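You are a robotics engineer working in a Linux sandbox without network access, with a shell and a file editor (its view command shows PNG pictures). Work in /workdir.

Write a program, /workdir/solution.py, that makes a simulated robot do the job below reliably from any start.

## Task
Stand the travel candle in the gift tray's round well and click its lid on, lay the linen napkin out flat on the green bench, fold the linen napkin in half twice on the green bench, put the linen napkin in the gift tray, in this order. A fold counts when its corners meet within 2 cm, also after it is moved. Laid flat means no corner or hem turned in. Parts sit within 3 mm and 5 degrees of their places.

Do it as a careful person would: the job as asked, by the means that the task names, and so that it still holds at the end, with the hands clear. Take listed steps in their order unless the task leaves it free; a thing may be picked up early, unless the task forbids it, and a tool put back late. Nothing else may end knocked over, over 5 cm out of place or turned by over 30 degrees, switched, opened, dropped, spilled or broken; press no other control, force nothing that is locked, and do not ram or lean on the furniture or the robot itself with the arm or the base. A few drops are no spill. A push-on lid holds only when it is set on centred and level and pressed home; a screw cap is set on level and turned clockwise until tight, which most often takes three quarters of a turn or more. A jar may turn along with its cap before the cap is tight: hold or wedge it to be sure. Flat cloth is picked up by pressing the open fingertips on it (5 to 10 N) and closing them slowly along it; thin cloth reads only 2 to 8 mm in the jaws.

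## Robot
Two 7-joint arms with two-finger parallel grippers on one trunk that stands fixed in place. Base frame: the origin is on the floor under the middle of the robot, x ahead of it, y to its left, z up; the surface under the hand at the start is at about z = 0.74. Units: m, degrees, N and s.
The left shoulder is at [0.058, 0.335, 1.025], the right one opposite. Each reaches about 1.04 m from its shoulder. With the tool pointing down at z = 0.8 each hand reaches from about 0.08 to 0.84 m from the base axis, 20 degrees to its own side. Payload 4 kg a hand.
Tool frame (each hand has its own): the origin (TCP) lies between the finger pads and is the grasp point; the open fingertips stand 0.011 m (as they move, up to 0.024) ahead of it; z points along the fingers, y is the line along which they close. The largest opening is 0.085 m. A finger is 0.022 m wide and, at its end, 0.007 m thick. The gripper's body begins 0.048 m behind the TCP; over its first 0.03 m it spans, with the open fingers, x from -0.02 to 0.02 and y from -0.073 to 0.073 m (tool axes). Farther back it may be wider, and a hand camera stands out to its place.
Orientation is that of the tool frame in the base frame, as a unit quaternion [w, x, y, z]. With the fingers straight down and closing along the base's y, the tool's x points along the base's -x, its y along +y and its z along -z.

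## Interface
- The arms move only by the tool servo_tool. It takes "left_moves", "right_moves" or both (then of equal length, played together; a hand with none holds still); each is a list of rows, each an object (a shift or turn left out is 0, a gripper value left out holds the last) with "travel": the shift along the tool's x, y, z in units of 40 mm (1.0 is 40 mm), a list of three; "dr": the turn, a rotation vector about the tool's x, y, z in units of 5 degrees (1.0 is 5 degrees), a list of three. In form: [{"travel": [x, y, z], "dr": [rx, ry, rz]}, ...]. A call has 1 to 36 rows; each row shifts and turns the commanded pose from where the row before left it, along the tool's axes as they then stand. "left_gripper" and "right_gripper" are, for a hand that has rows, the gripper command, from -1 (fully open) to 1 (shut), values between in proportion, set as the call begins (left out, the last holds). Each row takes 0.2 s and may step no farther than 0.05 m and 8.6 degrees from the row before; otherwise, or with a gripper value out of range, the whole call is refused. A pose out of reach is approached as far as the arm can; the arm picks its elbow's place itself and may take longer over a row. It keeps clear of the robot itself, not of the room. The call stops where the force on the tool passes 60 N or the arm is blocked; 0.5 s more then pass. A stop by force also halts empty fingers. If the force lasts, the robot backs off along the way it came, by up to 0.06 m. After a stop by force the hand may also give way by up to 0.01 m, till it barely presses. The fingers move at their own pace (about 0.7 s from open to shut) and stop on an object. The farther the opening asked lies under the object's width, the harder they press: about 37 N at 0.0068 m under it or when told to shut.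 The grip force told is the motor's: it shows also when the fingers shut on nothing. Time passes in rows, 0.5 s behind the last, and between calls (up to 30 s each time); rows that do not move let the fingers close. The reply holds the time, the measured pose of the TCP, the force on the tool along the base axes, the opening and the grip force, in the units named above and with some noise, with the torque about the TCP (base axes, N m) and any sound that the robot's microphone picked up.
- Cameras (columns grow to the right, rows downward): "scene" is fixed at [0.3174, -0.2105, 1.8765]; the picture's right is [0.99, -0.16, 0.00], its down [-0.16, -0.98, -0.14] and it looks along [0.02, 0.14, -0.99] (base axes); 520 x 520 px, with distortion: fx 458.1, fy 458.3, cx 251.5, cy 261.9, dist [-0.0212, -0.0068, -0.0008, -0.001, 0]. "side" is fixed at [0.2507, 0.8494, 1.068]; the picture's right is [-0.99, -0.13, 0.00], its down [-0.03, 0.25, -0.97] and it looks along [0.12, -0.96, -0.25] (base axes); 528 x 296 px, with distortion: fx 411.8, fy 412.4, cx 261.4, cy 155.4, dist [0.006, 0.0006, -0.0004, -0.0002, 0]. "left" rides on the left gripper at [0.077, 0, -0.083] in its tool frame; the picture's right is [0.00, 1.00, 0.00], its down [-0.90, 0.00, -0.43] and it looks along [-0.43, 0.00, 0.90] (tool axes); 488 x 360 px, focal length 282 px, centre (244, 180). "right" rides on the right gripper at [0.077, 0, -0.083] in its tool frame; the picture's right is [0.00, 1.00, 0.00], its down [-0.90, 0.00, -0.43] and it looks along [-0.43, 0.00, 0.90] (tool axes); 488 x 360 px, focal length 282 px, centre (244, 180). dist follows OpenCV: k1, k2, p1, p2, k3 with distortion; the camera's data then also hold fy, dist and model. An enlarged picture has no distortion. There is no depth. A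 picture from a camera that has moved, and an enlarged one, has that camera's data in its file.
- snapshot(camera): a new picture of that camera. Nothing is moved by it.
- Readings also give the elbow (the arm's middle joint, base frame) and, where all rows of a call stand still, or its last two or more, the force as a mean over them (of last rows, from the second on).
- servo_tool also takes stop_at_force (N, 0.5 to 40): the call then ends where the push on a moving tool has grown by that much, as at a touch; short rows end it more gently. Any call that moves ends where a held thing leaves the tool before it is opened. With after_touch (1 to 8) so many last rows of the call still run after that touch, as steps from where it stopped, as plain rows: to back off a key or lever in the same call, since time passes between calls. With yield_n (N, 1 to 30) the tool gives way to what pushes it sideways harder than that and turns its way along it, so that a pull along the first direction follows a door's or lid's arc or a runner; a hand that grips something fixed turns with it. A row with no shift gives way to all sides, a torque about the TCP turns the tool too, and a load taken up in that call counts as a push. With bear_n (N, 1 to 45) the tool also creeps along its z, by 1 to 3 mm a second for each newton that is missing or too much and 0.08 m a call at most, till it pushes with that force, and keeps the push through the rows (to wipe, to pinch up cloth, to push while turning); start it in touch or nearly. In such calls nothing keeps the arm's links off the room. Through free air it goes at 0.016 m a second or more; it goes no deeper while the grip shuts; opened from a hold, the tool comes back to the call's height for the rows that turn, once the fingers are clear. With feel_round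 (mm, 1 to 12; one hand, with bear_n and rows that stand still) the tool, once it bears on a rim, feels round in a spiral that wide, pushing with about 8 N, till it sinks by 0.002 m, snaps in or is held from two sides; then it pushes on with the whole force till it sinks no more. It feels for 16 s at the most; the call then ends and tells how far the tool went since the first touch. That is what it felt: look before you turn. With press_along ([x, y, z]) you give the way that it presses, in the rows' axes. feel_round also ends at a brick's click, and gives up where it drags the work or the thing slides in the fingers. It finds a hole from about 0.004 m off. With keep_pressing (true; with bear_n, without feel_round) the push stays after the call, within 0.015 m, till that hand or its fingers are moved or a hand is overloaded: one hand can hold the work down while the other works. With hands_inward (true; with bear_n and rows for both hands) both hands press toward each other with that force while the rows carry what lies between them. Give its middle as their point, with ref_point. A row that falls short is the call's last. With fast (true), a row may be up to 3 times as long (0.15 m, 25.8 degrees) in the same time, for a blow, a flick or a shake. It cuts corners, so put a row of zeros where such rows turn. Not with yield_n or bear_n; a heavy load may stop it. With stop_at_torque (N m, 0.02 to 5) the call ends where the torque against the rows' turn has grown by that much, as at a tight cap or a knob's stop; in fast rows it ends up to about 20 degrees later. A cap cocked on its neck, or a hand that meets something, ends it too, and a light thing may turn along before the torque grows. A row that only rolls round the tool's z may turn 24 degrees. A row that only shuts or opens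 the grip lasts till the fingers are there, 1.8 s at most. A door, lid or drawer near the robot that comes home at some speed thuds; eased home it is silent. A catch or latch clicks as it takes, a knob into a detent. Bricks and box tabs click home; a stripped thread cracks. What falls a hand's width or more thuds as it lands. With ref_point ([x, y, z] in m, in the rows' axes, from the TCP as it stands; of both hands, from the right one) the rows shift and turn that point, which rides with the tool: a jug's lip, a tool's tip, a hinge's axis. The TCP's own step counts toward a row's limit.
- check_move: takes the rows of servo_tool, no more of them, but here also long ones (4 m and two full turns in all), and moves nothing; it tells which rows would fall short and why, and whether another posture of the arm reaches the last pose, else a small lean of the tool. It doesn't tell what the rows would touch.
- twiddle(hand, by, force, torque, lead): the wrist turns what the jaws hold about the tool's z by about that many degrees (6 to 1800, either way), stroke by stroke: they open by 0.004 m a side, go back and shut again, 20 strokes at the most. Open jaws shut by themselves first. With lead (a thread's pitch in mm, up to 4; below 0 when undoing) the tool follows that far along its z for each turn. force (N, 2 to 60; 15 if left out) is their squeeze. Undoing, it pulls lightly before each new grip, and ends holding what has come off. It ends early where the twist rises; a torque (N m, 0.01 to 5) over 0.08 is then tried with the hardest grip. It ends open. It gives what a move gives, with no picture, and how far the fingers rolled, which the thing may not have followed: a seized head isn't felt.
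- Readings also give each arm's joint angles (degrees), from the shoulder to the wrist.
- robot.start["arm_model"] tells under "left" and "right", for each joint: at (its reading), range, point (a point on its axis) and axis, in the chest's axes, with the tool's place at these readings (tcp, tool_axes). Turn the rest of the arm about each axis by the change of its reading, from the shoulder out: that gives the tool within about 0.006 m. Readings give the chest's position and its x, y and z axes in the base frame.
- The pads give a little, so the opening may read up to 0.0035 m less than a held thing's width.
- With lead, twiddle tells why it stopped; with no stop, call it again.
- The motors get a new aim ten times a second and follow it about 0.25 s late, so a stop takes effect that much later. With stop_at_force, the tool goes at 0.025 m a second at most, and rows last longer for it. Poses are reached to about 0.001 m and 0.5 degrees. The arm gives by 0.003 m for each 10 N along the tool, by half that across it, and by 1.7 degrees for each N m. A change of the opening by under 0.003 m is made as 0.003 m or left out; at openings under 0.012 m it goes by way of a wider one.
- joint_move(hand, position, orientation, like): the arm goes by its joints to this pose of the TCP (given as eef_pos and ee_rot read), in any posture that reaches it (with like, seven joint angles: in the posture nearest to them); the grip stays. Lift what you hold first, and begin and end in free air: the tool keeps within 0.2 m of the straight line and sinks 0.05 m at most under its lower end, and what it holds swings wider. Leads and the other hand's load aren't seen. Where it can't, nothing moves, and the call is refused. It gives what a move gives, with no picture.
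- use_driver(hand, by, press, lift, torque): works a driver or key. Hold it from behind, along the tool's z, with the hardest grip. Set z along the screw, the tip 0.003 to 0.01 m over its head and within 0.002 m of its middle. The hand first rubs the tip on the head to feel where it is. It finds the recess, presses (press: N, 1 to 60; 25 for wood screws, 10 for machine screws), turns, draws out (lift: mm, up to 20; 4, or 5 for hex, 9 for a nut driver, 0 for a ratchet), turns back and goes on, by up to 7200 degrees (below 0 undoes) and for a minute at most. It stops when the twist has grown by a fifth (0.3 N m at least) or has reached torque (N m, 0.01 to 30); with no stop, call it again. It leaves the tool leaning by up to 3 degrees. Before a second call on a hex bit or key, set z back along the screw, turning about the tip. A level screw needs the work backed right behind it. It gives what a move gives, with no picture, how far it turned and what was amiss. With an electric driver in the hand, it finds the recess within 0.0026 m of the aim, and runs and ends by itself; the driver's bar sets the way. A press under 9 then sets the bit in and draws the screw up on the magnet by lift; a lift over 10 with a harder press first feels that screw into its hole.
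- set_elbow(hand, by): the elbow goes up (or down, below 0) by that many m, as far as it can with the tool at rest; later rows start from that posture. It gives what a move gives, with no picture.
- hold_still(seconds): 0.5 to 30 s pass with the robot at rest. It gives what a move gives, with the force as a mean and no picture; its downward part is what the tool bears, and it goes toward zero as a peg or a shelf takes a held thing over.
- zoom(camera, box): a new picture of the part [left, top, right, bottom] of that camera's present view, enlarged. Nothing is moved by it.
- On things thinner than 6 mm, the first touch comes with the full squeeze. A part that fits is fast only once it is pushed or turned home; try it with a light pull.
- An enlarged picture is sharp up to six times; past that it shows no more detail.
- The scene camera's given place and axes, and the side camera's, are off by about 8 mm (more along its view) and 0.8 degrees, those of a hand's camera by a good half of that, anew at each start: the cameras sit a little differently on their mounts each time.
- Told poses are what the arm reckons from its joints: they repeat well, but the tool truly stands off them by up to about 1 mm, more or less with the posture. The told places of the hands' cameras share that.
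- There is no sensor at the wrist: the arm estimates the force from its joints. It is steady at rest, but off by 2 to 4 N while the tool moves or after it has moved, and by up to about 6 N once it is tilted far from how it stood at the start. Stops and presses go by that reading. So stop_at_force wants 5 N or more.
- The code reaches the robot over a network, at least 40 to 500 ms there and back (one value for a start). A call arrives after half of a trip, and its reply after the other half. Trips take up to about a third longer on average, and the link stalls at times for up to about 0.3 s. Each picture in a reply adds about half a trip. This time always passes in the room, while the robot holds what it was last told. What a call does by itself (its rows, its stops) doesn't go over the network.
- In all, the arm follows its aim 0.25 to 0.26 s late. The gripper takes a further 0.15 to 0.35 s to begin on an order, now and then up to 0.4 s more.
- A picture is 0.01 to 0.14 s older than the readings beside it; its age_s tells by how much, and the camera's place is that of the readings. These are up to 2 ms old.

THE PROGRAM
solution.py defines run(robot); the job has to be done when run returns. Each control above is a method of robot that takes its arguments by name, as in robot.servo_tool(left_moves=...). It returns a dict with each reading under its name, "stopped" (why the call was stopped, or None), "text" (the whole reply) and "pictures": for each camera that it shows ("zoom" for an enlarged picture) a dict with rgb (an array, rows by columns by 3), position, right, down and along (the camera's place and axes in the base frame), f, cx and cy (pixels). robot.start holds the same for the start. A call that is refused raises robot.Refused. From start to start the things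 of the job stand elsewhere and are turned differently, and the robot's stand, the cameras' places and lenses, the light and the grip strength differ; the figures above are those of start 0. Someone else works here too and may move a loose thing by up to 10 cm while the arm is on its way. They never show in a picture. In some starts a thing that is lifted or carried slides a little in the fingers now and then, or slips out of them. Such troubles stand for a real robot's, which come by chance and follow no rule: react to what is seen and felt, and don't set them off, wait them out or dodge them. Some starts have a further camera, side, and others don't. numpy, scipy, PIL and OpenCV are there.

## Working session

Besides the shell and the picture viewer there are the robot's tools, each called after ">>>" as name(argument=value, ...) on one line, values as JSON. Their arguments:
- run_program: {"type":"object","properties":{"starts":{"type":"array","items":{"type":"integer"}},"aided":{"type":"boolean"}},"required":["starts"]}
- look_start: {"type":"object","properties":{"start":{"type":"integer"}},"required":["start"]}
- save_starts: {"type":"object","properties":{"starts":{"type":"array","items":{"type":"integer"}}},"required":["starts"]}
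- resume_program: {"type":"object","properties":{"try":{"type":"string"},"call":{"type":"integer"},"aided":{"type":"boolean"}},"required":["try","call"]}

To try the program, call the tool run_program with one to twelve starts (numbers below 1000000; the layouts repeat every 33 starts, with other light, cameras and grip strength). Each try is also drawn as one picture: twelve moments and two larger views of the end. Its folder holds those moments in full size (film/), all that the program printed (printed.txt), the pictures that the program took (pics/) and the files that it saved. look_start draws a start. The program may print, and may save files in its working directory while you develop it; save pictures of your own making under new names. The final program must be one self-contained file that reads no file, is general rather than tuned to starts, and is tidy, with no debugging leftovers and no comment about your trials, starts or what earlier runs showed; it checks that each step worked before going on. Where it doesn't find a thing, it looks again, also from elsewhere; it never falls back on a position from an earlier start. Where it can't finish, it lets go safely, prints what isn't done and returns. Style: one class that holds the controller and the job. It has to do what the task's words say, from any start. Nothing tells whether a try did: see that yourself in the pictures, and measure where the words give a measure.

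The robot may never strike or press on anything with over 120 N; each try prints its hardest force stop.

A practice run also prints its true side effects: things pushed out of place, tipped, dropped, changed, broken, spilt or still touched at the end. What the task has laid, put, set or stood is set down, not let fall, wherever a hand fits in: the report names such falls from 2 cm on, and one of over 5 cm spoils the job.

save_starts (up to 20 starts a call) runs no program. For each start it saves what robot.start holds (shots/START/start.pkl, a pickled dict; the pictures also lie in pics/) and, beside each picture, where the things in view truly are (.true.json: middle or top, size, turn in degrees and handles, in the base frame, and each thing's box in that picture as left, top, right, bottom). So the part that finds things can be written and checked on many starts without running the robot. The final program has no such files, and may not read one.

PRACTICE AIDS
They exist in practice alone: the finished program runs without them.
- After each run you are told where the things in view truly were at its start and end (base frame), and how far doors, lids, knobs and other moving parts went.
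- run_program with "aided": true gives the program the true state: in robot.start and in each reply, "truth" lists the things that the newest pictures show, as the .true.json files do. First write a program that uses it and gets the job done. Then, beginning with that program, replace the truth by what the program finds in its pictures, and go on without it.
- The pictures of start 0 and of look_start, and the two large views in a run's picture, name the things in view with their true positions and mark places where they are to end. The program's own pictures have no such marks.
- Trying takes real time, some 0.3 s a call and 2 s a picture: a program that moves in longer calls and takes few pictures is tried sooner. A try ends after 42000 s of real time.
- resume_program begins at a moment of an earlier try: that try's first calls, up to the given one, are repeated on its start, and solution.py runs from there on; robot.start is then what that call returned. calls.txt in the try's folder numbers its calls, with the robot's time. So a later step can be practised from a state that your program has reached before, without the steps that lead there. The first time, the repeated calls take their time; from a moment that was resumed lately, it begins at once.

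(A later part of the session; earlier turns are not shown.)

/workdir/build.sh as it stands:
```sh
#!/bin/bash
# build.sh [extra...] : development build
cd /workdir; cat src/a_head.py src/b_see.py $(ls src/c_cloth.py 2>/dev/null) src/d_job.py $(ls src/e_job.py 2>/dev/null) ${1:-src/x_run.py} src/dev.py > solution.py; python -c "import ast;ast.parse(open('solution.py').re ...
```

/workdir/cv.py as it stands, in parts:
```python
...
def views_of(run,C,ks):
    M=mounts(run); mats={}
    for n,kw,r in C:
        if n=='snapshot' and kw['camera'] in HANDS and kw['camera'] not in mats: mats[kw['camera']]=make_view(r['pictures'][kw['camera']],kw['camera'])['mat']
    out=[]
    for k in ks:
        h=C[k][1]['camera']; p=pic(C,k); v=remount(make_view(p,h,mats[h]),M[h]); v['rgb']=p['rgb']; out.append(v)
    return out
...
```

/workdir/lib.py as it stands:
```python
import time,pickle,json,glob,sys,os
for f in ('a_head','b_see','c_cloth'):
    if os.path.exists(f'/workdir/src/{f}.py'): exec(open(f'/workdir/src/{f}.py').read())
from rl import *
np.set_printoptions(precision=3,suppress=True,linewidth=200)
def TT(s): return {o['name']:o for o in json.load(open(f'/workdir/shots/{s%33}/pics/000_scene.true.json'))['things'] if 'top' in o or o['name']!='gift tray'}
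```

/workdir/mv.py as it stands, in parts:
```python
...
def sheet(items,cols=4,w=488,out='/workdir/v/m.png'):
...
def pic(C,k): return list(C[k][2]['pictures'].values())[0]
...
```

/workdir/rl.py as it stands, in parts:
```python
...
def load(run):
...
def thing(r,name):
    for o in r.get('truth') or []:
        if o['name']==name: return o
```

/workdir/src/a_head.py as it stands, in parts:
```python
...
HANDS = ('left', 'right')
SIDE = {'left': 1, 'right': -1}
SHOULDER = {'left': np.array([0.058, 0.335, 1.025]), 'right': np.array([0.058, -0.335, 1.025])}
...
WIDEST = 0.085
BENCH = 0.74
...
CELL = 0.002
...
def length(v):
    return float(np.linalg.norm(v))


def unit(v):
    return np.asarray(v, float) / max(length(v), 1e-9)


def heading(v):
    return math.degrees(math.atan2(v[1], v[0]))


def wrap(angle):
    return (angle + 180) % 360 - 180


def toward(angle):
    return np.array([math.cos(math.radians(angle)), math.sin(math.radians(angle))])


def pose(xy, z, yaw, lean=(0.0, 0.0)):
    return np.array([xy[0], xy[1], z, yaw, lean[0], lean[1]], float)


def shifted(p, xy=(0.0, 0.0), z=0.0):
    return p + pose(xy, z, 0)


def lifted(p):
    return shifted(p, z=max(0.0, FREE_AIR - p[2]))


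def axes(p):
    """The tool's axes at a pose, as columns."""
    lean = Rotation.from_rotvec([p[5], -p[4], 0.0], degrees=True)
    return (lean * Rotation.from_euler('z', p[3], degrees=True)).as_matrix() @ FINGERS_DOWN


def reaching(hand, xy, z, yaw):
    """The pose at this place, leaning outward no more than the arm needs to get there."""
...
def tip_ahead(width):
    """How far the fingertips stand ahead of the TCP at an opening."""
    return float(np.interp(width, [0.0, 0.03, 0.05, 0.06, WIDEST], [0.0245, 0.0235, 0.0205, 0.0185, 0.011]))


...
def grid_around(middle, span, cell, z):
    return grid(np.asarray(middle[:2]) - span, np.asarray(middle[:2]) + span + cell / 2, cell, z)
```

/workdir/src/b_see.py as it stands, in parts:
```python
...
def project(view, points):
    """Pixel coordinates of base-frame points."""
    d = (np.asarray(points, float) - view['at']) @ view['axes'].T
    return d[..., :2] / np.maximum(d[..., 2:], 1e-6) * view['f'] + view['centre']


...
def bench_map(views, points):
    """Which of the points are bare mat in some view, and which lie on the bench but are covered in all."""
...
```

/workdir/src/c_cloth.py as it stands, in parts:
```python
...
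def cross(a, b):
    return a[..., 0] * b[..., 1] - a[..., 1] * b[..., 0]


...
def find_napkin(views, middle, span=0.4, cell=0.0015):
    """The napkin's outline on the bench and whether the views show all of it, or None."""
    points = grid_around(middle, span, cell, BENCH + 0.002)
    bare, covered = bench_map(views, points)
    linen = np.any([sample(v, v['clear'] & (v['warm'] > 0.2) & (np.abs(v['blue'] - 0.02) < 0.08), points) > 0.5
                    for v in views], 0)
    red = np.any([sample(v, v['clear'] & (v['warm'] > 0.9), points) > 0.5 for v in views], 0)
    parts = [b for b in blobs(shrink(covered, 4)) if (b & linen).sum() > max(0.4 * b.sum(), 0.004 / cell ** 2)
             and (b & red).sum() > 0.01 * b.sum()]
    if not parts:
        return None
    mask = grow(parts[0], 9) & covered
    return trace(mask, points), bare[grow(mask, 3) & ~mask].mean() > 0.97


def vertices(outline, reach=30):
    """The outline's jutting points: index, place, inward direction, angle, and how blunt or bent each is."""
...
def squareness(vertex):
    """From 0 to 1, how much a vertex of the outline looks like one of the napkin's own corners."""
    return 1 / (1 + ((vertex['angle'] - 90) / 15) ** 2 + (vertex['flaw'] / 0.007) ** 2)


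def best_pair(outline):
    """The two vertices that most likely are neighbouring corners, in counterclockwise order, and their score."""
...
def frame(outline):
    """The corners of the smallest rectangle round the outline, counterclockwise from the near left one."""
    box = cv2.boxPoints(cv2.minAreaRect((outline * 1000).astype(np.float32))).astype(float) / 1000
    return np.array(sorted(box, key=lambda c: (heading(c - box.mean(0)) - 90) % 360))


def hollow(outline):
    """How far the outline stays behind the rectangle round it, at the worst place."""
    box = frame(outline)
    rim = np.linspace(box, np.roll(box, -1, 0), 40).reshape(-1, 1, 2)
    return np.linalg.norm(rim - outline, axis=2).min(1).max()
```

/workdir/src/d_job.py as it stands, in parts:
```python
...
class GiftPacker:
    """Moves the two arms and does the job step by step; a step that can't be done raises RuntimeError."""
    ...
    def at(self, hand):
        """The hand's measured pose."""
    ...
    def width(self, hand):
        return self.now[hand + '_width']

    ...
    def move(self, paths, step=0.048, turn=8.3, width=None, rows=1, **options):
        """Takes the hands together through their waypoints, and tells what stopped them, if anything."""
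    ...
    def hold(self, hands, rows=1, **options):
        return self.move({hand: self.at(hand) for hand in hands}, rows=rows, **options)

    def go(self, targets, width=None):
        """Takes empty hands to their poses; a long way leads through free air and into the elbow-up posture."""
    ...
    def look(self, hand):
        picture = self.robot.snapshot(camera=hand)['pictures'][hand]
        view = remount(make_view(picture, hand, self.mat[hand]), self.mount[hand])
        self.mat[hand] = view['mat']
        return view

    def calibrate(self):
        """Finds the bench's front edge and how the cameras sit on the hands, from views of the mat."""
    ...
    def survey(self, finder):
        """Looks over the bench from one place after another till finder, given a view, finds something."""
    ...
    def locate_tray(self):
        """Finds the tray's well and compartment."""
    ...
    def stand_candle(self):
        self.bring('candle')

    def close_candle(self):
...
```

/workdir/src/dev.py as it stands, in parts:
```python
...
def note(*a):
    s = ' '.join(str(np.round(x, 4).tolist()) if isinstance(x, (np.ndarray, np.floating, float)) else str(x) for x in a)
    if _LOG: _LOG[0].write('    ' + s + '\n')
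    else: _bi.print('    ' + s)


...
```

View /workdir/v/m.png

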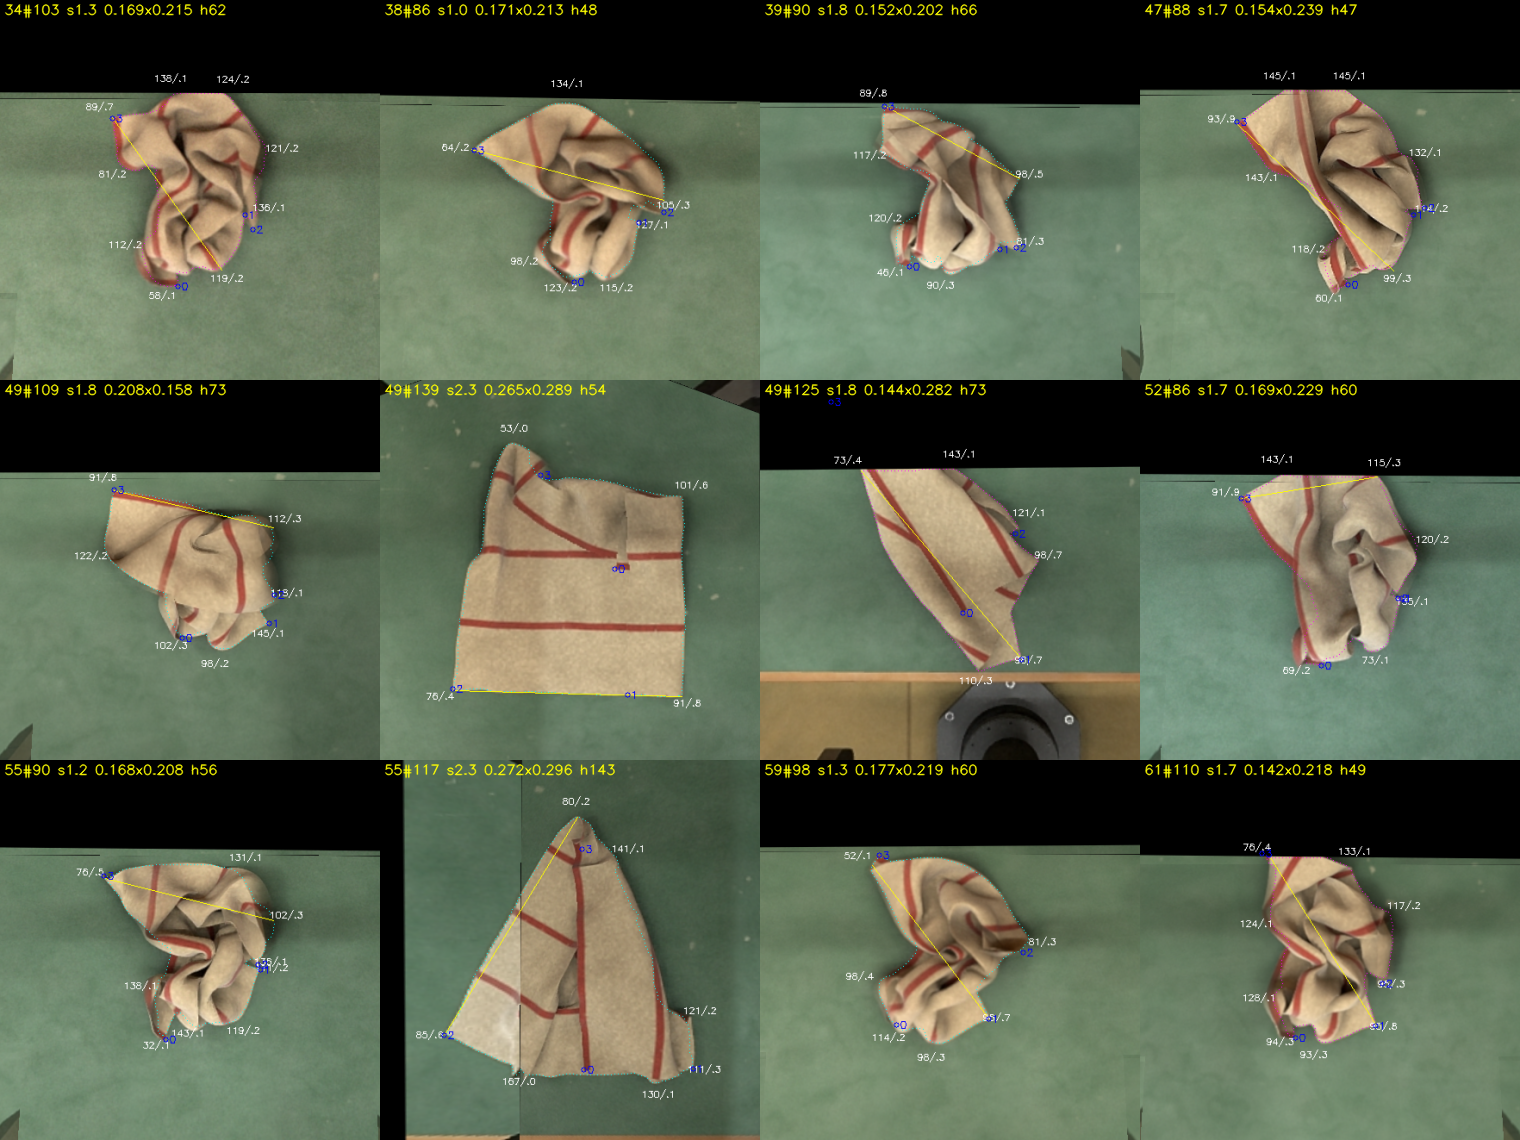

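```bash
cd /workdir && cat > src/e_job.py <<'E'

    # ------------------------------------------------------------------------------ napkin

    def touching(self, hand, xy, yaw, height=0.0, opening=0.0):
        """The pose that puts the fingertips at this height over a point of the bench."""
        p = reaching(hand, xy, BENCH + height + 0.024, yaw)
        tool = axes(p)
        tips = tool[:, 2] * tip_ahead(opening)
        return pose(xy - tips[:2], BENCH + height - tips[2] + 0.011 * abs(tool[2, 0]), yaw, p[4:])

    def tips(self, hand):
        """The point of the bench under the fingertips."""
        p = self.at(hand)
        return (p[:3] + axes(p)[:, 2] * tip_ahead(self.width(hand)))[:2]

    def cloth_yaw(self, hand, closing, middle=215):
        """The yaw that closes the jaws along a direction, with the camera on the far or outer side."""
        return SIDE[hand] * ((SIDE[hand] * (heading(closing) + 90) - middle + 90) % 180 + middle - 90)

    def turned(self, hand, by):
        return SIDE[hand] * np.clip(SIDE[hand] * (self.at(hand)[3] + wrap(by)), 60, 295)

    def overhead(self, hand, xy):
        p = reaching(hand, xy - [0.03, 0], BENCH + 0.33, SIDE[hand] * 180)
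        return p if length(p[4:]) > 10 else pose(p, p[2], p[3], (10, 0))

    def park(self, hand):
        self.go({hand: pose((0.4, SIDE[hand] * 0.36), 1.0, SIDE[hand] * 200)})

    def see_napkin(self, middle):
        """The napkin's outline, seen from two sides."""
        for _ in range(4):
            if length(middle - SHOULDER['right'][:2]) < 0.75 and middle[1] < 0.25:
                self.go({h: reaching(h, middle + [0, SIDE[h] * 0.13], 1.04, SIDE[h] * 270) for h in HANDS}, WIDEST)
                views = [self.look(hand) for hand in HANDS]
            else:
                views = []
                self.park('right')
                for aside in (0.1, -0.1):
                    self.go({'left': self.overhead('left', middle + [0, aside])}, WIDEST)
                    views.append(self.look('left'))
            note('SEE')
            found = find_napkin(views, middle) or self.survey(lambda view: find_napkin([view], view['at'], 0.6, CELL))
            if found is None:
                break
            if found[1]:
                return found[0]
            middle = frame(found[0]).mean(0)
        raise RuntimeError('the napkin is not found')

    def pinch(self, spots, opening):
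        """Pinches up the cloth at each hand's (point, yaw), and tells whether every hand has it."""
        self.go({h: self.touching(h, xy, yaw, 0.004, opening) for h, (xy, yaw) in spots.items()}, opening)
        self.hold(spots, 4, bear_n=8)
        self.hold(spots, 2, bear_n=8, width=0)
        return all(self.width(h) > 0.0012 for h in spots)

    def release(self, hands, opening):
        self.hold(hands, width=opening)
        self.move({hand: lifted(self.at(hand)) for hand in hands})

    def lay(self, ends, way, yaws, radius, height):
        """Lays the hanging cloth down along a way; the hands keep it taut on an arc down to their ends."""
        arc = [(radius * (math.sin(a) - 1), height + (radius - height) * math.cos(a)) for a in np.linspace(0, math.pi / 2, 9)]
        return {h: [self.touching(h, ends[h] + ahead * way, yaws[h], up) for ahead, up in arc] for h in ends}

    def spread(self, way, far, height=0.003):
        """Lifts what the two hands hold, stretches it between them and lays it down along the base's x."""
        gap = self.tips('left') - self.tips('right')
        yaws = {hand: self.turned(hand, 90 - heading(gap)) for hand in HANDS}

        def path(half):
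            ends = {hand: np.array([far, self.lane + SIDE[hand] * half]) for hand in HANDS}
            return self.lay(ends, np.array([way, 0.0]), yaws, 0.31, height)

        half = max(length(gap) / 2 - 0.012, 0.08)
        self.move({h: [shifted(self.at(h), z=0.12), p[0]] for h, p in path(half).items()})
        self.move({h: p[0] for h, p in path(0.2).items()}, 0.003, stop_at_force=5)
        half = length(self.tips('left') - self.tips('right')) / 2 - 0.003
        note('half', half)
        self.move(path(half), 0.035)
E
cat > src/x_cloth2.py <<'E'


def run(robot):
    job = GiftPacker(robot)
    job.calibrate()
    note('mount', job.mount, 'front', job.front)
    job.locate_tray()
    job.stand_candle()
    job.close_candle()
    robot.parts = False
    seed = int(robot.start['left_eef_pos'][0] * 1e4 + robot.start['right_eef_pos'][1] * 1e4)
    diag, opening = seed % 2 == 0, (0.032, 0.044)[seed // 2 % 2]
    note('VARIANT diag', diag, 'opening', opening)
    x0 = max(job.front + 0.035, 0.36)
    yc = job.lane = max(job.well[1] + 0.111 + 0.21, 0.0)
    centre = np.array([x0 + 0.15, yc])

    def truth():
        robot.snapshot(camera='scene')

    def corner_spot(hand, at, inward, along):
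        """along: the edge's direction toward the other hand."""
        if diag:
            return at + (opening / 2 + 0.012) * inward, job.cloth_yaw(hand, inward)
        side = np.array([-inward[1], inward[0]]) * np.sign(cross(along, inward))
        closing, edge = unit(inward + side), unit(inward - side)
        return at + (opening / 2 + 0.008) * closing + 0.012 * edge, job.cloth_yaw(hand, closing, 225)

    def kite(outline):
        for attempt in range(3):
            def merit(v):
                return squareness(dict(v, angle=max(v['angle'], min(90, v['angle'] + 20)))) + 3 * length(v['at'] - outline.mean(0))
            v = max(vertices(outline), key=merit)
            wide = 0.036 + 0.012 * attempt
            spot = v['at'] + (wide / 2 + 0.01) * v['inward']
            out = spot - SHOULDER['left'][:2]
            closing = v['inward'] if length(out) < 0.73 else np.array([-out[1], out[0]])
            job.park('right')
            if job.pinch({'left': (spot, job.cloth_yaw('left', closing))}, wide):
                break
            note('EMPTY kite')
            job.release(['left'], 0.05)
            outline = job.see_napkin(frame(outline).mean(0))
        way = toward(50)
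        end = np.array([x0 + 0.02, yc - 0.09]) + 0.43 * way
        path = job.lay({'left': end}, way, {'left': job.turned('left', 230 - heading(v['inward']))}, 0.43, 0.02)['left']
        job.move({'left': [shifted(job.at('left'), z=0.2), path[0]]})
        job.move({'left': path}, 0.04)
        for attempt in range(3):
            tail = end - 0.33 * way
            job.go({'right': reaching('right', tail + [0, -0.06], 1.0, -270)}, WIDEST)
            found = find_napkin([job.look('right')], tail)
            note('TAIL')
            if found is None:
                break
            outline = found[0]
            k = np.argmax((end - outline) @ way)
            axis = unit(end - outline[k])
            k = max((k - 50, k + 50), key=lambda i: abs(cross(axis, outline[i % len(outline)] - end)))
            a, b = outline[(k - 20) % len(outline)], outline[(k + 20) % len(outline)]
            tangent = unit(b - a)
            spot = outline[k % len(outline)] + (0.012 + 0.006 * attempt) * np.array([-tangent[1], tangent[0]])
            if job.pinch({'right': (spot, job.cloth_yaw('right', tangent))}, 0.04 + 0.01 * attempt):
                job.spread(1, x0 + 0.31, 0.012)
                break
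            note('EMPTY tail')
            job.release(['right'], 0.05)
        job.release(HANDS, 0.04)

    def pinch_pair(pair):
        pair = sorted(pair, key=lambda v: -v['at'][1])
        along = unit(pair[1]['at'] - pair[0]['at'])
        spots = {h: corner_spot(h, v['at'], v['inward'], SIDE[h] * along) for h, v in zip(HANDS, pair)}
        return job.pinch(spots, opening), spots, along

    outline = job.see_napkin(frame(job.survey(lambda view: find_napkin([view], view['at'], 0.6, CELL))[0]).mean(0))
    kite(outline)
    for attempt in range(5):
        outline = job.see_napkin(centre)
        pair, score = best_pair(outline)
        box = frame(outline)
        sides = np.linalg.norm(box - np.roll(box, 1, 0), axis=1)
        note('STATE', score, sides, hollow(outline))
        if hollow(outline) < 0.015 and sides.min() > 0.28:
            break
        if attempt == 4:
            return
        if score < 1.5:
            kite(outline); continue
        got, spots, along = pinch_pair(pair)
        if not got:
            note('EMPTY pair')
            job.release(HANDS, opening); continue
        body = outline.mean(0) - (pair[0]['at'] + pair[1]['at']) / 2
        near = cross(along, body) > 0
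        job.spread(-1 if near else 1, x0 + 0.03 if near else x0 + 0.28)
        truth()
        job.release(HANDS, opening + 0.004)
    note('FLAT')
    near, far = box[[0, 1]], box[[3, 2]]
    ahead, left = unit((far - near).sum(0)), unit(near[0] - near[1])
    got, spots, along = pinch_pair([{'at': near[i], 'inward': unit(ahead - SIDE[h] * left)} for i, h in enumerate(HANDS)])
    if not got:
        note('EMPTY fold1'); return
    truth()
    inset = (spots['left'][0] - near[0]) @ ahead
    ends = {h: spots[h][0] + (length(far[0] - near[0]) - 2 * inset - opening / 2) * ahead for h in HANDS}
    job.move({h: [job.touching(h, spots[h][0] + t * (ends[h] - spots[h][0]), spots[h][1], z)
                  for t, z in ((0.1, 0.045), (0.4, 0.1), (0.6, 0.1), (0.9, 0.045), (1, 0.008))] for h in HANDS}, 0.03)
    truth(); job.look('left')
    job.release(HANDS, 0.04)
    outline = job.see_napkin(centre + [0.05, 0])
    box = frame(outline)
    note('FOLD1', np.linalg.norm(box - np.roll(box, 1, 0), axis=1), hollow(outline))
    L, R = box[[0, 3]].mean(0), box[[1, 2]].mean(0)
    if box[0, 1] - box[1, 1] < 0.2: return
    left = unit(L - R)
    spot, end = L - 0.03 * left, R + 0.05 * left
    yaw = job.cloth_yaw('left', left)
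    job.park('right')
    if not job.pinch({'left': (spot, yaw)}, 0.044):
        note('EMPTY fold2'); return
    truth()
    job.move({'left': [job.touching('left', spot + t * (end - spot), yaw, z)
                       for t, z in ((0.1, 0.045), (0.4, 0.1), (0.6, 0.1), (0.9, 0.05), (1, 0.014))]}, 0.03)
    truth(); job.look('left')
    job.release(['left'], 0.04)
    outline = job.see_napkin(centre + [0.05, -0.05])
    box = frame(outline)
    note('FOLD2', np.linalg.norm(box - np.roll(box, 1, 0), axis=1), hollow(outline))
    job.park('left')
    spot = box[[1, 2]].mean(0) + 0.03 * left
    yaw = job.cloth_yaw('right', left)
    if not job.pinch({'right': (spot, yaw)}, 0.044):
        note('EMPTY tray'); return
    end = job.compartment + [0, -0.045]
    path = job.lay({'right': end}, np.array([0, -1.0]), {'right': -180}, 0.14, 0.012)['right']
    job.move({'right': [job.touching('right', spot + [0, 0.03], yaw, 0.1), job.touching('right', spot, yaw, 0.18), shifted(path[0], z=0.04)]}, 0.035)
    truth(); job.look('right')
    job.move({'right': path}, 0.03)
    job.release(['right'], 0.046)
    job.go({'right': job.overhead('right', job.compartment)}, WIDEST); job.look('right')
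    note('DONE')
E
./build.sh src/x_cloth2.py && cat > /tmp/h.py <<'E'
import sys; sys.path.insert(0,'/workdir')
from lib import *
for s in range(0,33,2):
    st=pickle.load(open(f'/workdir/shots/{s}/start.pkl','rb'))
    print(s,int(st['left_eef_pos'][0] * 1e4 + st['right_eef_pos'][1] * 1e4)%4, end='; ')
from cv import *
for run in ('007_start34','007_start38','007_start59','007_start61','007_start47'):
    C=load(run)
    ks=[k for k,(n,kw,r) in enumerate(C) if n=='snapshot' and kw['camera']!='scene' and r.get('truth') is not None and pic(C,k)['position'][2]>1.15][2:6]
    for v,k in zip(views_of(run,C,ks),ks):
        t=time.time(); f=find_napkin([v],v['at'],0.6,CELL); T=thing(C[k][2],'linen napkin')
        print(run,k,v['hand'],None if f is None else (frame(f[0]).mean(0),f[1]),T and T['centre'],round(time.time()-t,2))
E
python /tmp/h.py
```

```text
0 1; 2 0; 4 2; 6 1; 8 1; 10 0; 12 2; 14 0; 16 2; 18 2; 20 2; 22 1; 24 3; 26 0; 28 3; 30 3; 32 2; 007_start34 18 left None [0.778, 0.262, 0.762] 0.18
007_start34 19 right None [0.778, 0.262, 0.762] 0.13
007_start34 21 right None [0.778, 0.262, 0.762] 0.14
007_start34 23 left None [0.778, 0.262, 0.762] 0.14
007_start38 18 left None [0.697, 0.3, 0.762] 0.18
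007_start38 19 right None [0.697, 0.3, 0.762] 0.19
007_start38 21 right None [0.697, 0.3, 0.762] 0.16
007_start38 23 left None [0.697, 0.3, 0.762] 0.15
007_start59 18 left None [0.56, 0.493, 0.761] 0.13
007_start59 19 right None [0.56, 0.493, 0.761] 0.12
007_start59 21 right None [0.56, 0.493, 0.761] 0.12
007_start59 23 left None [0.56, 0.493, 0.761] 0.12
007_start61 18 left None [0.802, 0.305, 0.761] 0.14
007_start61 19 right None [0.802, 0.305, 0.761] 0.16
007_start61 21 right None [0.802, 0.305, 0.761] 0.15
007_start61 23 left None [0.802, 0.305, 0.761] 0.15
007_start47 18 left None [0.715, 0.258, 0.761] 0.12
007_start47 19 right None [0.715, 0.258, 0.761] 0.11
007_start47 21 right None [0.715, 0.258, 0.761] 0.11
007_start47 23 left None [0.715, 0.258, 0.761] 0.12
```

```bash
cd /workdir && cat > /tmp/h.py <<'E'
import sys; sys.path.insert(0,'/workdir')
from cv import *
items=[]
for run in ('007_start34','007_start38','007_start59','007_start61'):
    C=load(run)
    v=views_of(run,C,[18])[0]
    T=thing(C[18][2],'linen napkin'); u=project(v,T['centre']).astype(int)
    sl=np.s_[max(u[1]-15,0):u[1]+15,u[0]-15:u[0]+15]
    print(u,np.percentile(v['warm'][sl],[5,50,90,99]),np.percentile(v['blue'][sl],[5,50,95]))
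    items.append((run,v['rgb']))
    pts=grid_around(v['at'],0.6,CELL,0.742); b,c=bench_map([v],pts)
    items.append(('',np.dstack([c*255,b*150,0*c]).astype(np.uint8)[::-1,::-1]))
sheet(items,4,380)
E
python /tmp/h.py
```

```text
[211 247] [0.315 0.344 0.416 0.613] [-0.029  0.031  0.075]
[231 260] [0.314 0.331 0.376 0.453] [0.    0.026 0.06 ]
[342 243] [0.288 0.334 0.388 0.645] [-0.255 -0.009  0.071]
[235 262] [0.322 0.342 0.437 0.747] [-0.011  0.027  0.055]
```

View /workdir/v/m.png

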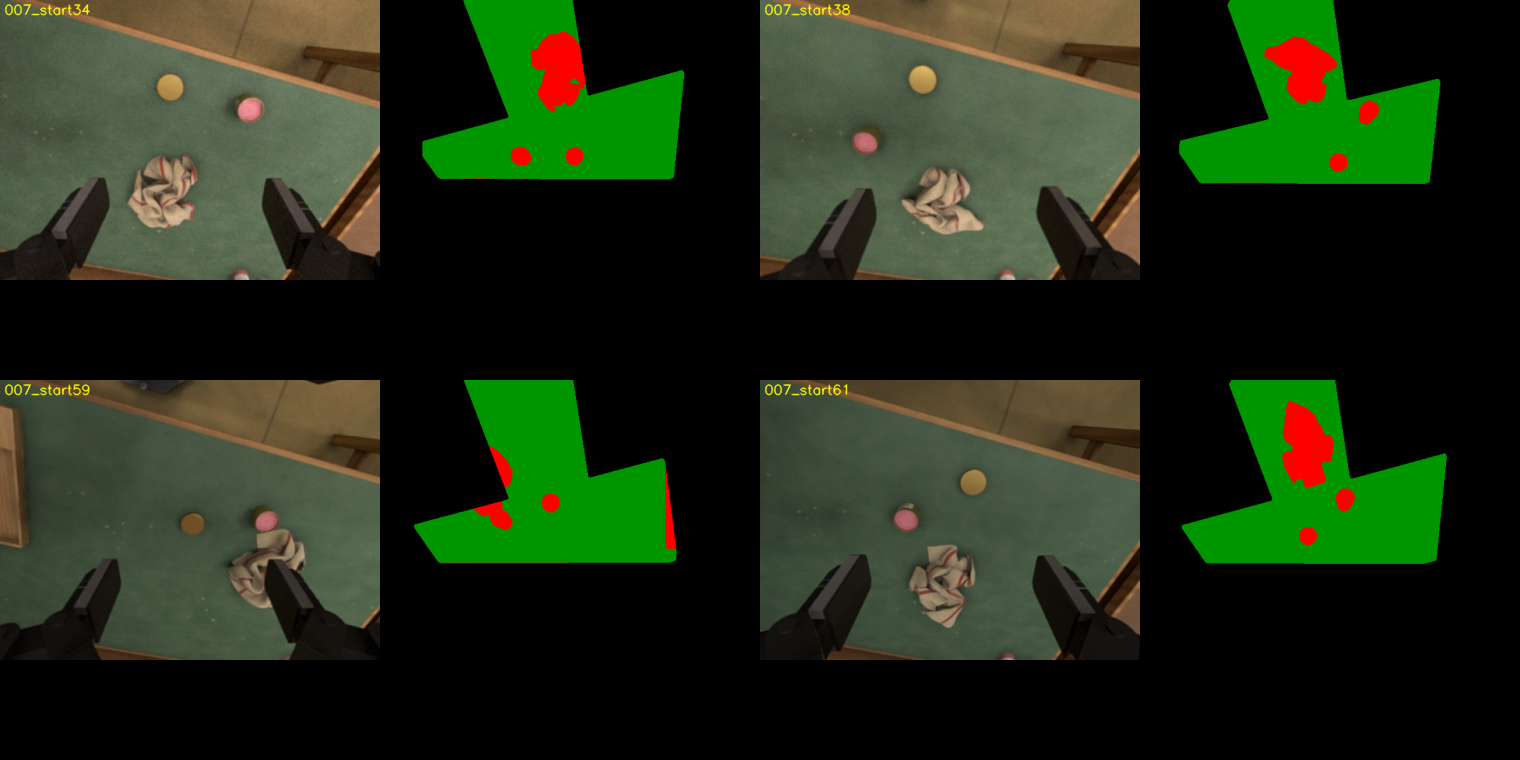

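```bash
cd /workdir && sed -i "s/(v\['warm'\] > 0.9)/(v['warm'] > 0.55)/; s/(b \& red).sum() > 0.01 \* b.sum()/(b \& red).sum() > 0.004 * b.sum()/" src/c_cloth.py && python - <<'E'
s=open('src/x_cloth2.py').read()
s=s.replace("job.see_napkin(frame(job.survey(lambda view: find_napkin([view], view['at'], 0.6, CELL))[0]).mean(0))","job.see_napkin(np.array([job.front + 0.3, yc + 0.3]))")
open('src/x_cloth2.py','w').write(s)
s=open('src/e_job.py').read()
s=s.replace('''            if found[1]:
                return found[0]
            middle = frame(found[0]).mean(0)
''','''            aimed, middle = middle, frame(found[0]).mean(0)
            if found[1] and length(middle - aimed) < 0.15:
                return found[0]
''')
open('src/e_job.py','w').write(s)
E
./build.sh src/x_cloth2.py
```

```text
(no output)
```

>>> run_program(starts=[0,2,4,6,10,12,13,16,22,24,28,30], aided=true)

```text
start 0: the program ran to its end; ended at 460 s after 194 calls; force stops 0; side effects: none; picture: runs/008_start0/film.png
truly, at the start (base frame, m): travel candle middle [0.363, 0.326, 0.76], turned 180.0 degrees; travel candle lid middle [0.359, 0.156, 0.746], turned 144.0 degrees; linen napkin middle [0.574, 0.155, 0.767], its own corners [[0.489, 0.206, 0.744], [0.516, 0.095, 0.741], [0.524, 0.097, 0.741], [0.669, 0.235, 0.741]], 20% lying open; green bench top [0.594, -0.1, 0.74], turned -90.0 degrees; gift tray top [0.482, -0.435, 0.745], turned -90.0 degrees
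truly, at the end (base frame, m): travel candle middle [0.339, -0.436, 0.768], turned -179.0 degrees; travel candle lid middle [0.339, -0.436, 0.784], turned 94.0 degrees; linen napkin middle [0.639, 0.189, 0.756], its own corners [[0.64, 0.275, 0.744], [0.617, 0.099, 0.748], [0.524, 0.121, 0.742], [0.625, 0.291, 0.745]], 22% lying open; green bench top [0.594, -0.1, 0.74], turned -90.0 degrees; gift tray top [0.482, -0.435, 0.745], turned -90.0 degrees; gift tray middle [0.449, -0.435, 0.752], turned -90.0 degrees

start 2: the program ran to its end; ended at 519 s after 208 calls; force stops 0; side effects: none; picture: runs/008_start2/film.png
truly, at the start (base frame, m): travel candle middle [0.353, 0.21, 0.76], turned 171.0 degrees; travel candle lid middle [0.355, 0.299, 0.746], turned 153.0 degrees; linen napkin middle [0.499, 0.081, 0.761], its own corners [[0.392, 0.116, 0.741], [0.439, 0.006, 0.741], [0.476, -0.009, 0.757], [0.62, 0.16, 0.741]], 26% lying open; green bench top [0.544, -0.15, 0.74], turned -90.0 degrees; gift tray top [0.432, -0.485, 0.745], turned -90.0 degrees; gift tray middle [0.399, -0.485, 0.752], turned -90.0 degrees
truly, at the end (base frame, m): travel candle middle [0.288, -0.487, 0.768], turned 135.0 degrees; travel candle lid middle [0.288, -0.487, 0.784], turned 153.0 degrees; linen napkin middle [0.558, 0.019, 0.743], its own corners [[0.645, -0.15, 0.741], [0.65, 0.161, 0.741], [0.44, 0.196, 0.741], [0.413, -0.119, 0.741]], 71% lying open; green bench top [0.544, -0.15, 0.74], turned -90.0 degrees; gift tray top [0.432, -0.485, 0.745], turned -90.0 degrees

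start 4: the program ran to its end; ended at 429 s after 191 calls; force stops 0; side effects: none; picture: runs/008_start4/film.png
truly, at the start (base frame, m): travel candle middle [0.446, 0.29, 0.76], turned 139.0 degrees; travel candle lid middle [0.265, 0.137, 0.746], turned 127.0 degrees; linen napkin middle [0.51, 0.181, 0.761], its own corners [[0.397, 0.195, 0.741], [0.469, 0.098, 0.741], [0.484, 0.106, 0.747], [0.611, 0.279, 0.741]], 27% lying open; green bench top [0.544, -0.1, 0.74], turned -90.0 degrees; gift tray top [0.432, -0.435, 0.745], turned -90.0 degrees
truly, at the end (base frame, m): travel candle middle [0.289, -0.436, 0.768], turned 123.0 degrees; travel candle lid middle [0.289, -0.436, 0.784], turned 77.0 degrees; linen napkin middle [0.624, 0.213, 0.754], its own corners [[0.693, 0.129, 0.755], [0.655, 0.243, 0.741], [0.625, 0.224, 0.741], [0.528, 0.16, 0.741]], 27% lying open; green bench top [0.544, -0.1, 0.74], turned -90.0 degrees; gift tray top [0.432, -0.435, 0.745], turned -90.0 degrees; gift tray middle [0.399, -0.435, 0.752], turned -90.0 degrees

start 6: the program ran to its end; ended at 513 s after 216 calls; force stops 0; side effects: none; picture: runs/008_start6/film.png
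truly, at the start (base frame, m): travel candle middle [0.356, 0.125, 0.76], turned 0.0 degrees; travel candle lid middle [0.462, 0.41, 0.746], turned -117.0 degrees; linen napkin middle [0.587, 0.197, 0.764], its own corners [[0.507, 0.243, 0.741], [0.527, 0.138, 0.741], [0.529, 0.118, 0.756], [0.693, 0.272, 0.741]], 19% lying open; green bench top [0.644, -0.05, 0.74], turned -90.0 degrees; gift tray top [0.532, -0.385, 0.745], turned -90.0 degrees; gift tray middle [0.499, -0.385, 0.752], turned -90.0 degrees
truly, at the end (base frame, m): travel candle middle [0.387, -0.387, 0.768], turned -48.0 degrees; travel candle lid middle [0.387, -0.387, 0.784], turned -117.0 degrees; linen napkin middle [0.692, -0.005, 0.749], its own corners [[0.619, 0.086, 0.748], [0.696, 0.195, 0.741], [0.804, -0.098, 0.745], [0.656, -0.155, 0.741]], 35% lying open; green bench top [0.644, -0.05, 0.74], turned -90.0 degrees; gift tray top [0.531, -0.386, 0.745], turned -90.0 degrees

start 10: the program ran to its end; ended at 263 s after 121 calls; force stops 0; side effects: gift napkin is still touched; picture: runs/008_start10/film.png
truly, at the start (base frame, m): travel candle middle [0.526, 0.217, 0.76], turned 51.0 degrees; travel candle lid middle [0.473, -0.074, 0.746], turned 43.0 degrees; linen napkin middle [0.704, 0.079, 0.765], its own corners [[0.615, 0.118, 0.763], [0.635, 0.014, 0.741], [0.651, 0.006, 0.741], [0.826, 0.136, 0.741]], 21% lying open; green bench top [0.694, -0.2, 0.74], turned -90.0 degrees; gift tray top [0.582, -0.535, 0.745], turned -90.0 degrees; gift tray middle [0.549, -0.535, 0.752], turned -90.0 degrees
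truly, at the end (base frame, m): travel candle middle [0.438, -0.536, 0.768], turned 52.0 degrees; travel candle lid middle [0.438, -0.536, 0.784], turned -6.0 degrees; linen napkin middle [0.619, 0.203, 0.758], its own corners [[0.607, 0.136, 0.741], [0.51, 0.069, 0.741], [0.714, 0.133, 0.742], [0.726, 0.248, 0.76]], 27% lying open; green bench top [0.694, -0.2, 0.74], turned -90.0 degrees; gift tray top [0.582, -0.535, 0.745], turned -90.0 degrees
ine 768, in pinch
    self.go({h: self.touching(h, xy, yaw, 0.004, opening) for h, (xy, yaw) in spots.items()}, opening)
    ~~~~~~~^^^^^^^^^^^^^^^^^^^^^^^^^^^^^^^^^^^^^^^^^^^^^^^^^^^^^^^^^^^^^^^^^^^^^^^^^^^^^^^^^^^^^^^^^^^
  File "solution.py", line 484, in go
    raise RuntimeError(f'the {hand} hand does not get to {p[:3].round(2)}')
RuntimeError: the right hand does not get to [0.51 0.12 0.77]

start 12: the program ran to its end; ended at 317 s after 129 calls; force stops 0; side effects: gift napkin is still touched; picture: runs/008_start12/film.png
truly, at the start (base frame, m): travel candle middle [0.268, 0.21, 0.76], turned 13.0 degrees; travel candle lid middle [0.429, 0.365, 0.746], turned 50.0 degrees; linen napkin middle [0.504, 0.223, 0.762], its own corners [[0.413, 0.261, 0.746], [0.471, 0.149, 0.741], [0.48, 0.164, 0.761], [0.593, 0.337, 0.741]], 21% lying open; green bench top [0.544, -0.05, 0.74], turned -90.0 degrees; gift tray top [0.432, -0.385, 0.745], turned -90.0 degrees; gift tray middle [0.399, -0.385, 0.752], turned -90.0 degrees; short pink pillar candle middle [0.802, 0.517, 0.775], turned -75.0 degrees
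truly, at the end (base frame, m): travel candle middle [0.288, -0.385, 0.768], turned -37.0 degrees; travel candle lid middle [0.288, -0.385, 0.784], turned 52.0 degrees; linen napkin middle [0.591, 0.159, 0.754], its own corners [[0.551, 0.175, 0.741], [0.665, 0.243, 0.752], [0.636, 0.193, 0.741], [0.44, 0.092, 0.741]], 30% lying open; green bench top [0.544, -0.05, 0.74], turned -90.0 degrees; gift tray top [0.432, -0.385, 0.745], turned -90.0 degrees; short pink pillar candle middle [0.802, 0.517, 0.775], turned -75.0 degrees
ine 768, in pinch
    self.go({h: self.touching(h, xy, yaw, 0.004, opening) for h, (xy, yaw) in spots.items()}, opening)
    ~~~~~~~^^^^^^^^^^^^^^^^^^^^^^^^^^^^^^^^^^^^^^^^^^^^^^^^^^^^^^^^^^^^^^^^^^^^^^^^^^^^^^^^^^^^^^^^^^^
  File "solution.py", line 484, in go
    raise RuntimeError(f'the {hand} hand does not get to {p[:3].round(2)}')
RuntimeError: the right hand does not get to [0.46 0.1  0.77]

start 13: the program ran to its end; ended at 545 s after 232 calls; force stops 0; side effects: gift napkin is still touched; picture: runs/008_start13/film.png
truly, at the start (base frame, m): travel candle middle [0.332, -0.015, 0.76], turned -84.0 degrees; travel candle lid middle [0.39, 0.228, 0.746], turned -68.0 degrees; linen napkin middle [0.552, 0.179, 0.763], its own corners [[0.451, 0.208, 0.75], [0.503, 0.11, 0.741], [0.517, 0.117, 0.741], [0.659, 0.268, 0.741]], 21% lying open; green bench top [0.594, -0.1, 0.74], turned -90.0 degrees; gift tray top [0.482, -0.435, 0.745], turned -90.0 degrees; gift tray middle [0.449, -0.435, 0.752], turned -90.0 degrees
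truly, at the end (base frame, m): travel candle middle [0.339, -0.435, 0.768], turned -143.0 degrees; travel candle lid middle [0.339, -0.435, 0.784], turned -105.0 degrees; linen napkin middle [0.591, 0.227, 0.755], its own corners [[0.479, 0.069, 0.748], [0.627, 0.164, 0.741], [0.679, 0.203, 0.743], [0.593, 0.237, 0.749]], 30% lying open; green bench top [0.594, -0.1, 0.74], turned -90.0 degrees; gift tray top [0.482, -0.435, 0.745], turned -90.0 degrees; short pink pillar candle middle [0.852, 0.467, 0.775], turned -75.0 degrees
ine 768, in pinch
    self.go({h: self.touching(h, xy, yaw, 0.004, opening) for h, (xy, yaw) in spots.items()}, opening)
    ~~~~~~~^^^^^^^^^^^^^^^^^^^^^^^^^^^^^^^^^^^^^^^^^^^^^^^^^^^^^^^^^^^^^^^^^^^^^^^^^^^^^^^^^^^^^^^^^^^
  File "solution.py", line 484, in go
    raise RuntimeError(f'the {hand} hand does not get to {p[:3].round(2)}')
RuntimeError: the right hand does not get to [0.48 0.11 0.77]

start 16: the program ran to its end; ended at 306 s after 146 calls; force stops 0; side effects: gift napkin is still touched; picture: runs/008_start16/film.png
truly, at the start (base frame, m): travel candle middle [0.622, 0.247, 0.76], turned 171.0 degrees; travel candle lid middle [0.495, -0.01, 0.746], turned 18.0 degrees; linen napkin middle [0.701, 0.162, 0.763], its own corners [[0.622, 0.193, 0.748], [0.639, 0.092, 0.741], [0.672, 0.086, 0.741], [0.794, 0.272, 0.741]], 22% lying open; green bench top [0.744, -0.15, 0.74], turned -90.0 degrees; gift tray top [0.632, -0.485, 0.745], turned -90.0 degrees; gift tray middle [0.599, -0.485, 0.752], turned -90.0 degrees
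truly, at the end (base frame, m): travel candle middle [0.489, -0.485, 0.768], turned 93.0 degrees; travel candle lid middle [0.489, -0.485, 0.784], turned -33.0 degrees; linen napkin middle [0.762, -0.038, 0.747], its own corners [[0.679, 0.004, 0.741], [0.771, -0.138, 0.741], [0.768, -0.071, 0.749], [0.733, 0.165, 0.741]], 42% lying open; green bench top [0.744, -0.15, 0.74], turned -90.0 degrees; gift tray top [0.632, -0.485, 0.745], turned -90.0 degrees; gift tray middle [0.599, -0.485, 0.752], turned -90.0 degrees
 768, in pinch
    self.go({h: self.touching(h, xy, yaw, 0.004, opening) for h, (xy, yaw) in spots.items()}, opening)
    ~~~~~~~^^^^^^^^^^^^^^^^^^^^^^^^^^^^^^^^^^^^^^^^^^^^^^^^^^^^^^^^^^^^^^^^^^^^^^^^^^^^^^^^^^^^^^^^^^^
  File "solution.py", line 484, in go
    raise RuntimeError(f'the {hand} hand does not get to {p[:3].round(2)}')
RuntimeError: the right hand does not get to [ 0.82 -0.12  0.77]

start 22: the program ran to its end; ended at 374 s after 183 calls; force stops 0; side effects: none; picture: runs/008_start22/film.png
truly, at the start (base frame, m): travel candle middle [0.457, 0.263, 0.76], turned -142.0 degrees; travel candle lid middle [0.452, 0.182, 0.746], turned -170.0 degrees; linen napkin middle [0.622, 0.34, 0.762], its own corners [[0.515, 0.38, 0.748], [0.596, 0.271, 0.741], [0.602, 0.273, 0.756], [0.704, 0.453, 0.748]], 22% lying open; green bench top [0.694, 0.0, 0.74], turned -90.0 degrees; gift tray top [0.582, -0.335, 0.745], turned -90.0 degrees; gift tray middle [0.549, -0.335, 0.752], turned -90.0 degrees
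truly, at the end (base frame, m): travel candle middle [0.439, -0.336, 0.768], turned -157.0 degrees; travel candle lid middle [0.439, -0.336, 0.784], turned 141.0 degrees; linen napkin middle [0.691, 0.052, 0.75], its own corners [[0.609, 0.003, 0.741], [0.719, -0.139, 0.741], [0.63, 0.058, 0.741], [0.7, 0.242, 0.741]], 41% lying open; green bench top [0.694, 0.0, 0.74], turned -90.0 degrees; gift tray top [0.582, -0.335, 0.745], turned -90.0 degrees; gift tray middle [0.549, -0.335, 0.752], turned -90.0 degrees

start 24: the program ran to its end; ended at 421 s after 173 calls; force stops 0; side effects: none; picture: runs/008_start24/film.png
truly, at the start (base frame, m): travel candle middle [0.432, 0.262, 0.76], turned -105.0 degrees; travel candle lid middle [0.532, 0.031, 0.746], turned -14.0 degrees; linen napkin middle [0.639, 0.254, 0.764], its own corners [[0.529, 0.258, 0.741], [0.622, 0.187, 0.741], [0.62, 0.196, 0.783], [0.672, 0.385, 0.741]], 23% lying open; green bench top [0.694, 0.0, 0.74], turned -90.0 degrees; gift tray top [0.582, -0.335, 0.745], turned -90.0 degrees; gift tray middle [0.549, -0.335, 0.752], turned -90.0 degrees
truly, at the end (base frame, m): travel candle middle [0.438, -0.336, 0.768], turned -105.0 degrees; travel candle lid middle [0.438, -0.336, 0.784], turned -64.0 degrees; linen napkin middle [0.463, 0.056, 0.755], its own corners [[0.584, -0.024, 0.741], [0.539, 0.125, 0.742], [0.448, 0.076, 0.752], [0.373, -0.1, 0.743]], 33% lying open; green bench top [0.694, 0.0, 0.74], turned -90.0 degrees; gift tray top [0.582, -0.335, 0.745], turned -90.0 degrees; gift tray middle [0.549, -0.335, 0.752], turned -90.0 degrees
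Traceback (most recent call last):
  File "solution.py", line 1006, in run
    _run(r)
    ~~~~^^^
  File "solution.py", line 875, in run
    outline = job.see_napkin(centre)
  File "solution.py", line 764, in see_napkin
    raise RuntimeError('the napkin is not found')
RuntimeError: the napkin is not found

start 28: the program ran to its end; ended at 349 s after 186 calls; force stops 0; side effects: none; picture: runs/008_start28/film.png
truly, at the start (base frame, m): travel candle middle [0.645, 0.188, 0.76], turned -52.0 degrees; travel candle lid middle [0.541, 0.301, 0.746], turned 0.0 degrees; linen napkin middle [0.802, 0.305, 0.761], its own corners [[0.704, 0.338, 0.744], [0.718, 0.245, 0.741], [0.767, 0.237, 0.775], [0.918, 0.377, 0.741]], 23% lying open; green bench top [0.794, 0.0, 0.74], turned -90.0 degrees; gift tray top [0.682, -0.335, 0.745], turned -90.0 degrees; gift tray middle [0.649, -0.335, 0.752], turned -90.0 degrees
truly, at the end (base frame, m): travel candle middle [0.539, -0.334, 0.768], turned 5.0 degrees; travel candle lid middle [0.539, -0.334, 0.784], turned 0.0 degrees; linen napkin middle [0.494, 0.051, 0.759], its own corners [[0.45, 0.052, 0.744], [0.489, 0.158, 0.741], [0.572, 0.043, 0.741], [0.53, -0.131, 0.741]], 23% lying open; green bench top [0.794, 0.0, 0.74], turned -90.0 degrees; gift tray top [0.682, -0.335, 0.745], turned -90.0 degrees; gift tray middle [0.649, -0.335, 0.752], turned -90.0 degrees
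Traceback (most recent call last):
  File "solution.py", line 1006, in run
    _run(r)
    ~~~~^^^
  File "solution.py", line 875, in run
    outline = job.see_napkin(centre)
  File "solution.py", line 764, in see_napkin
    raise RuntimeError('the napkin is not found')
RuntimeError: the napkin is not found

start 30: the program ran to its end; ended at 502 s after 201 calls; force stops 0; side effects: none; picture: runs/008_start30/film.png
truly, at the start (base frame, m): travel candle middle [0.425, 0.055, 0.76], turned -83.0 degrees; travel candle lid middle [0.407, 0.188, 0.746], turned 82.0 degrees; linen napkin middle [0.664, 0.359, 0.761], its own corners [[0.571, 0.398, 0.741], [0.597, 0.304, 0.754], [0.614, 0.316, 0.756], [0.802, 0.356, 0.74]], 22% lying open; green bench top [0.694, 0.0, 0.74], turned -90.0 degrees; gift tray top [0.582, -0.335, 0.745], turned -90.0 degrees; gift tray middle [0.549, -0.335, 0.752], turned -90.0 degrees
truly, at the end (base frame, m): travel candle middle [0.439, -0.335, 0.768], turned -133.0 degrees; travel candle lid middle [0.439, -0.335, 0.784], turned 32.0 degrees; linen napkin middle [0.67, 0.179, 0.756], its own corners [[0.737, 0.131, 0.741], [0.701, 0.202, 0.741], [0.599, 0.21, 0.749], [0.607, 0.166, 0.75]], 24% lying open; green bench top [0.694, 0.0, 0.74], turned -90.0 degrees; gift tray top [0.582, -0.335, 0.745], turned -90.0 degrees; gift tray middle [0.549, -0.335, 0.752], turned -90.0 degrees
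```

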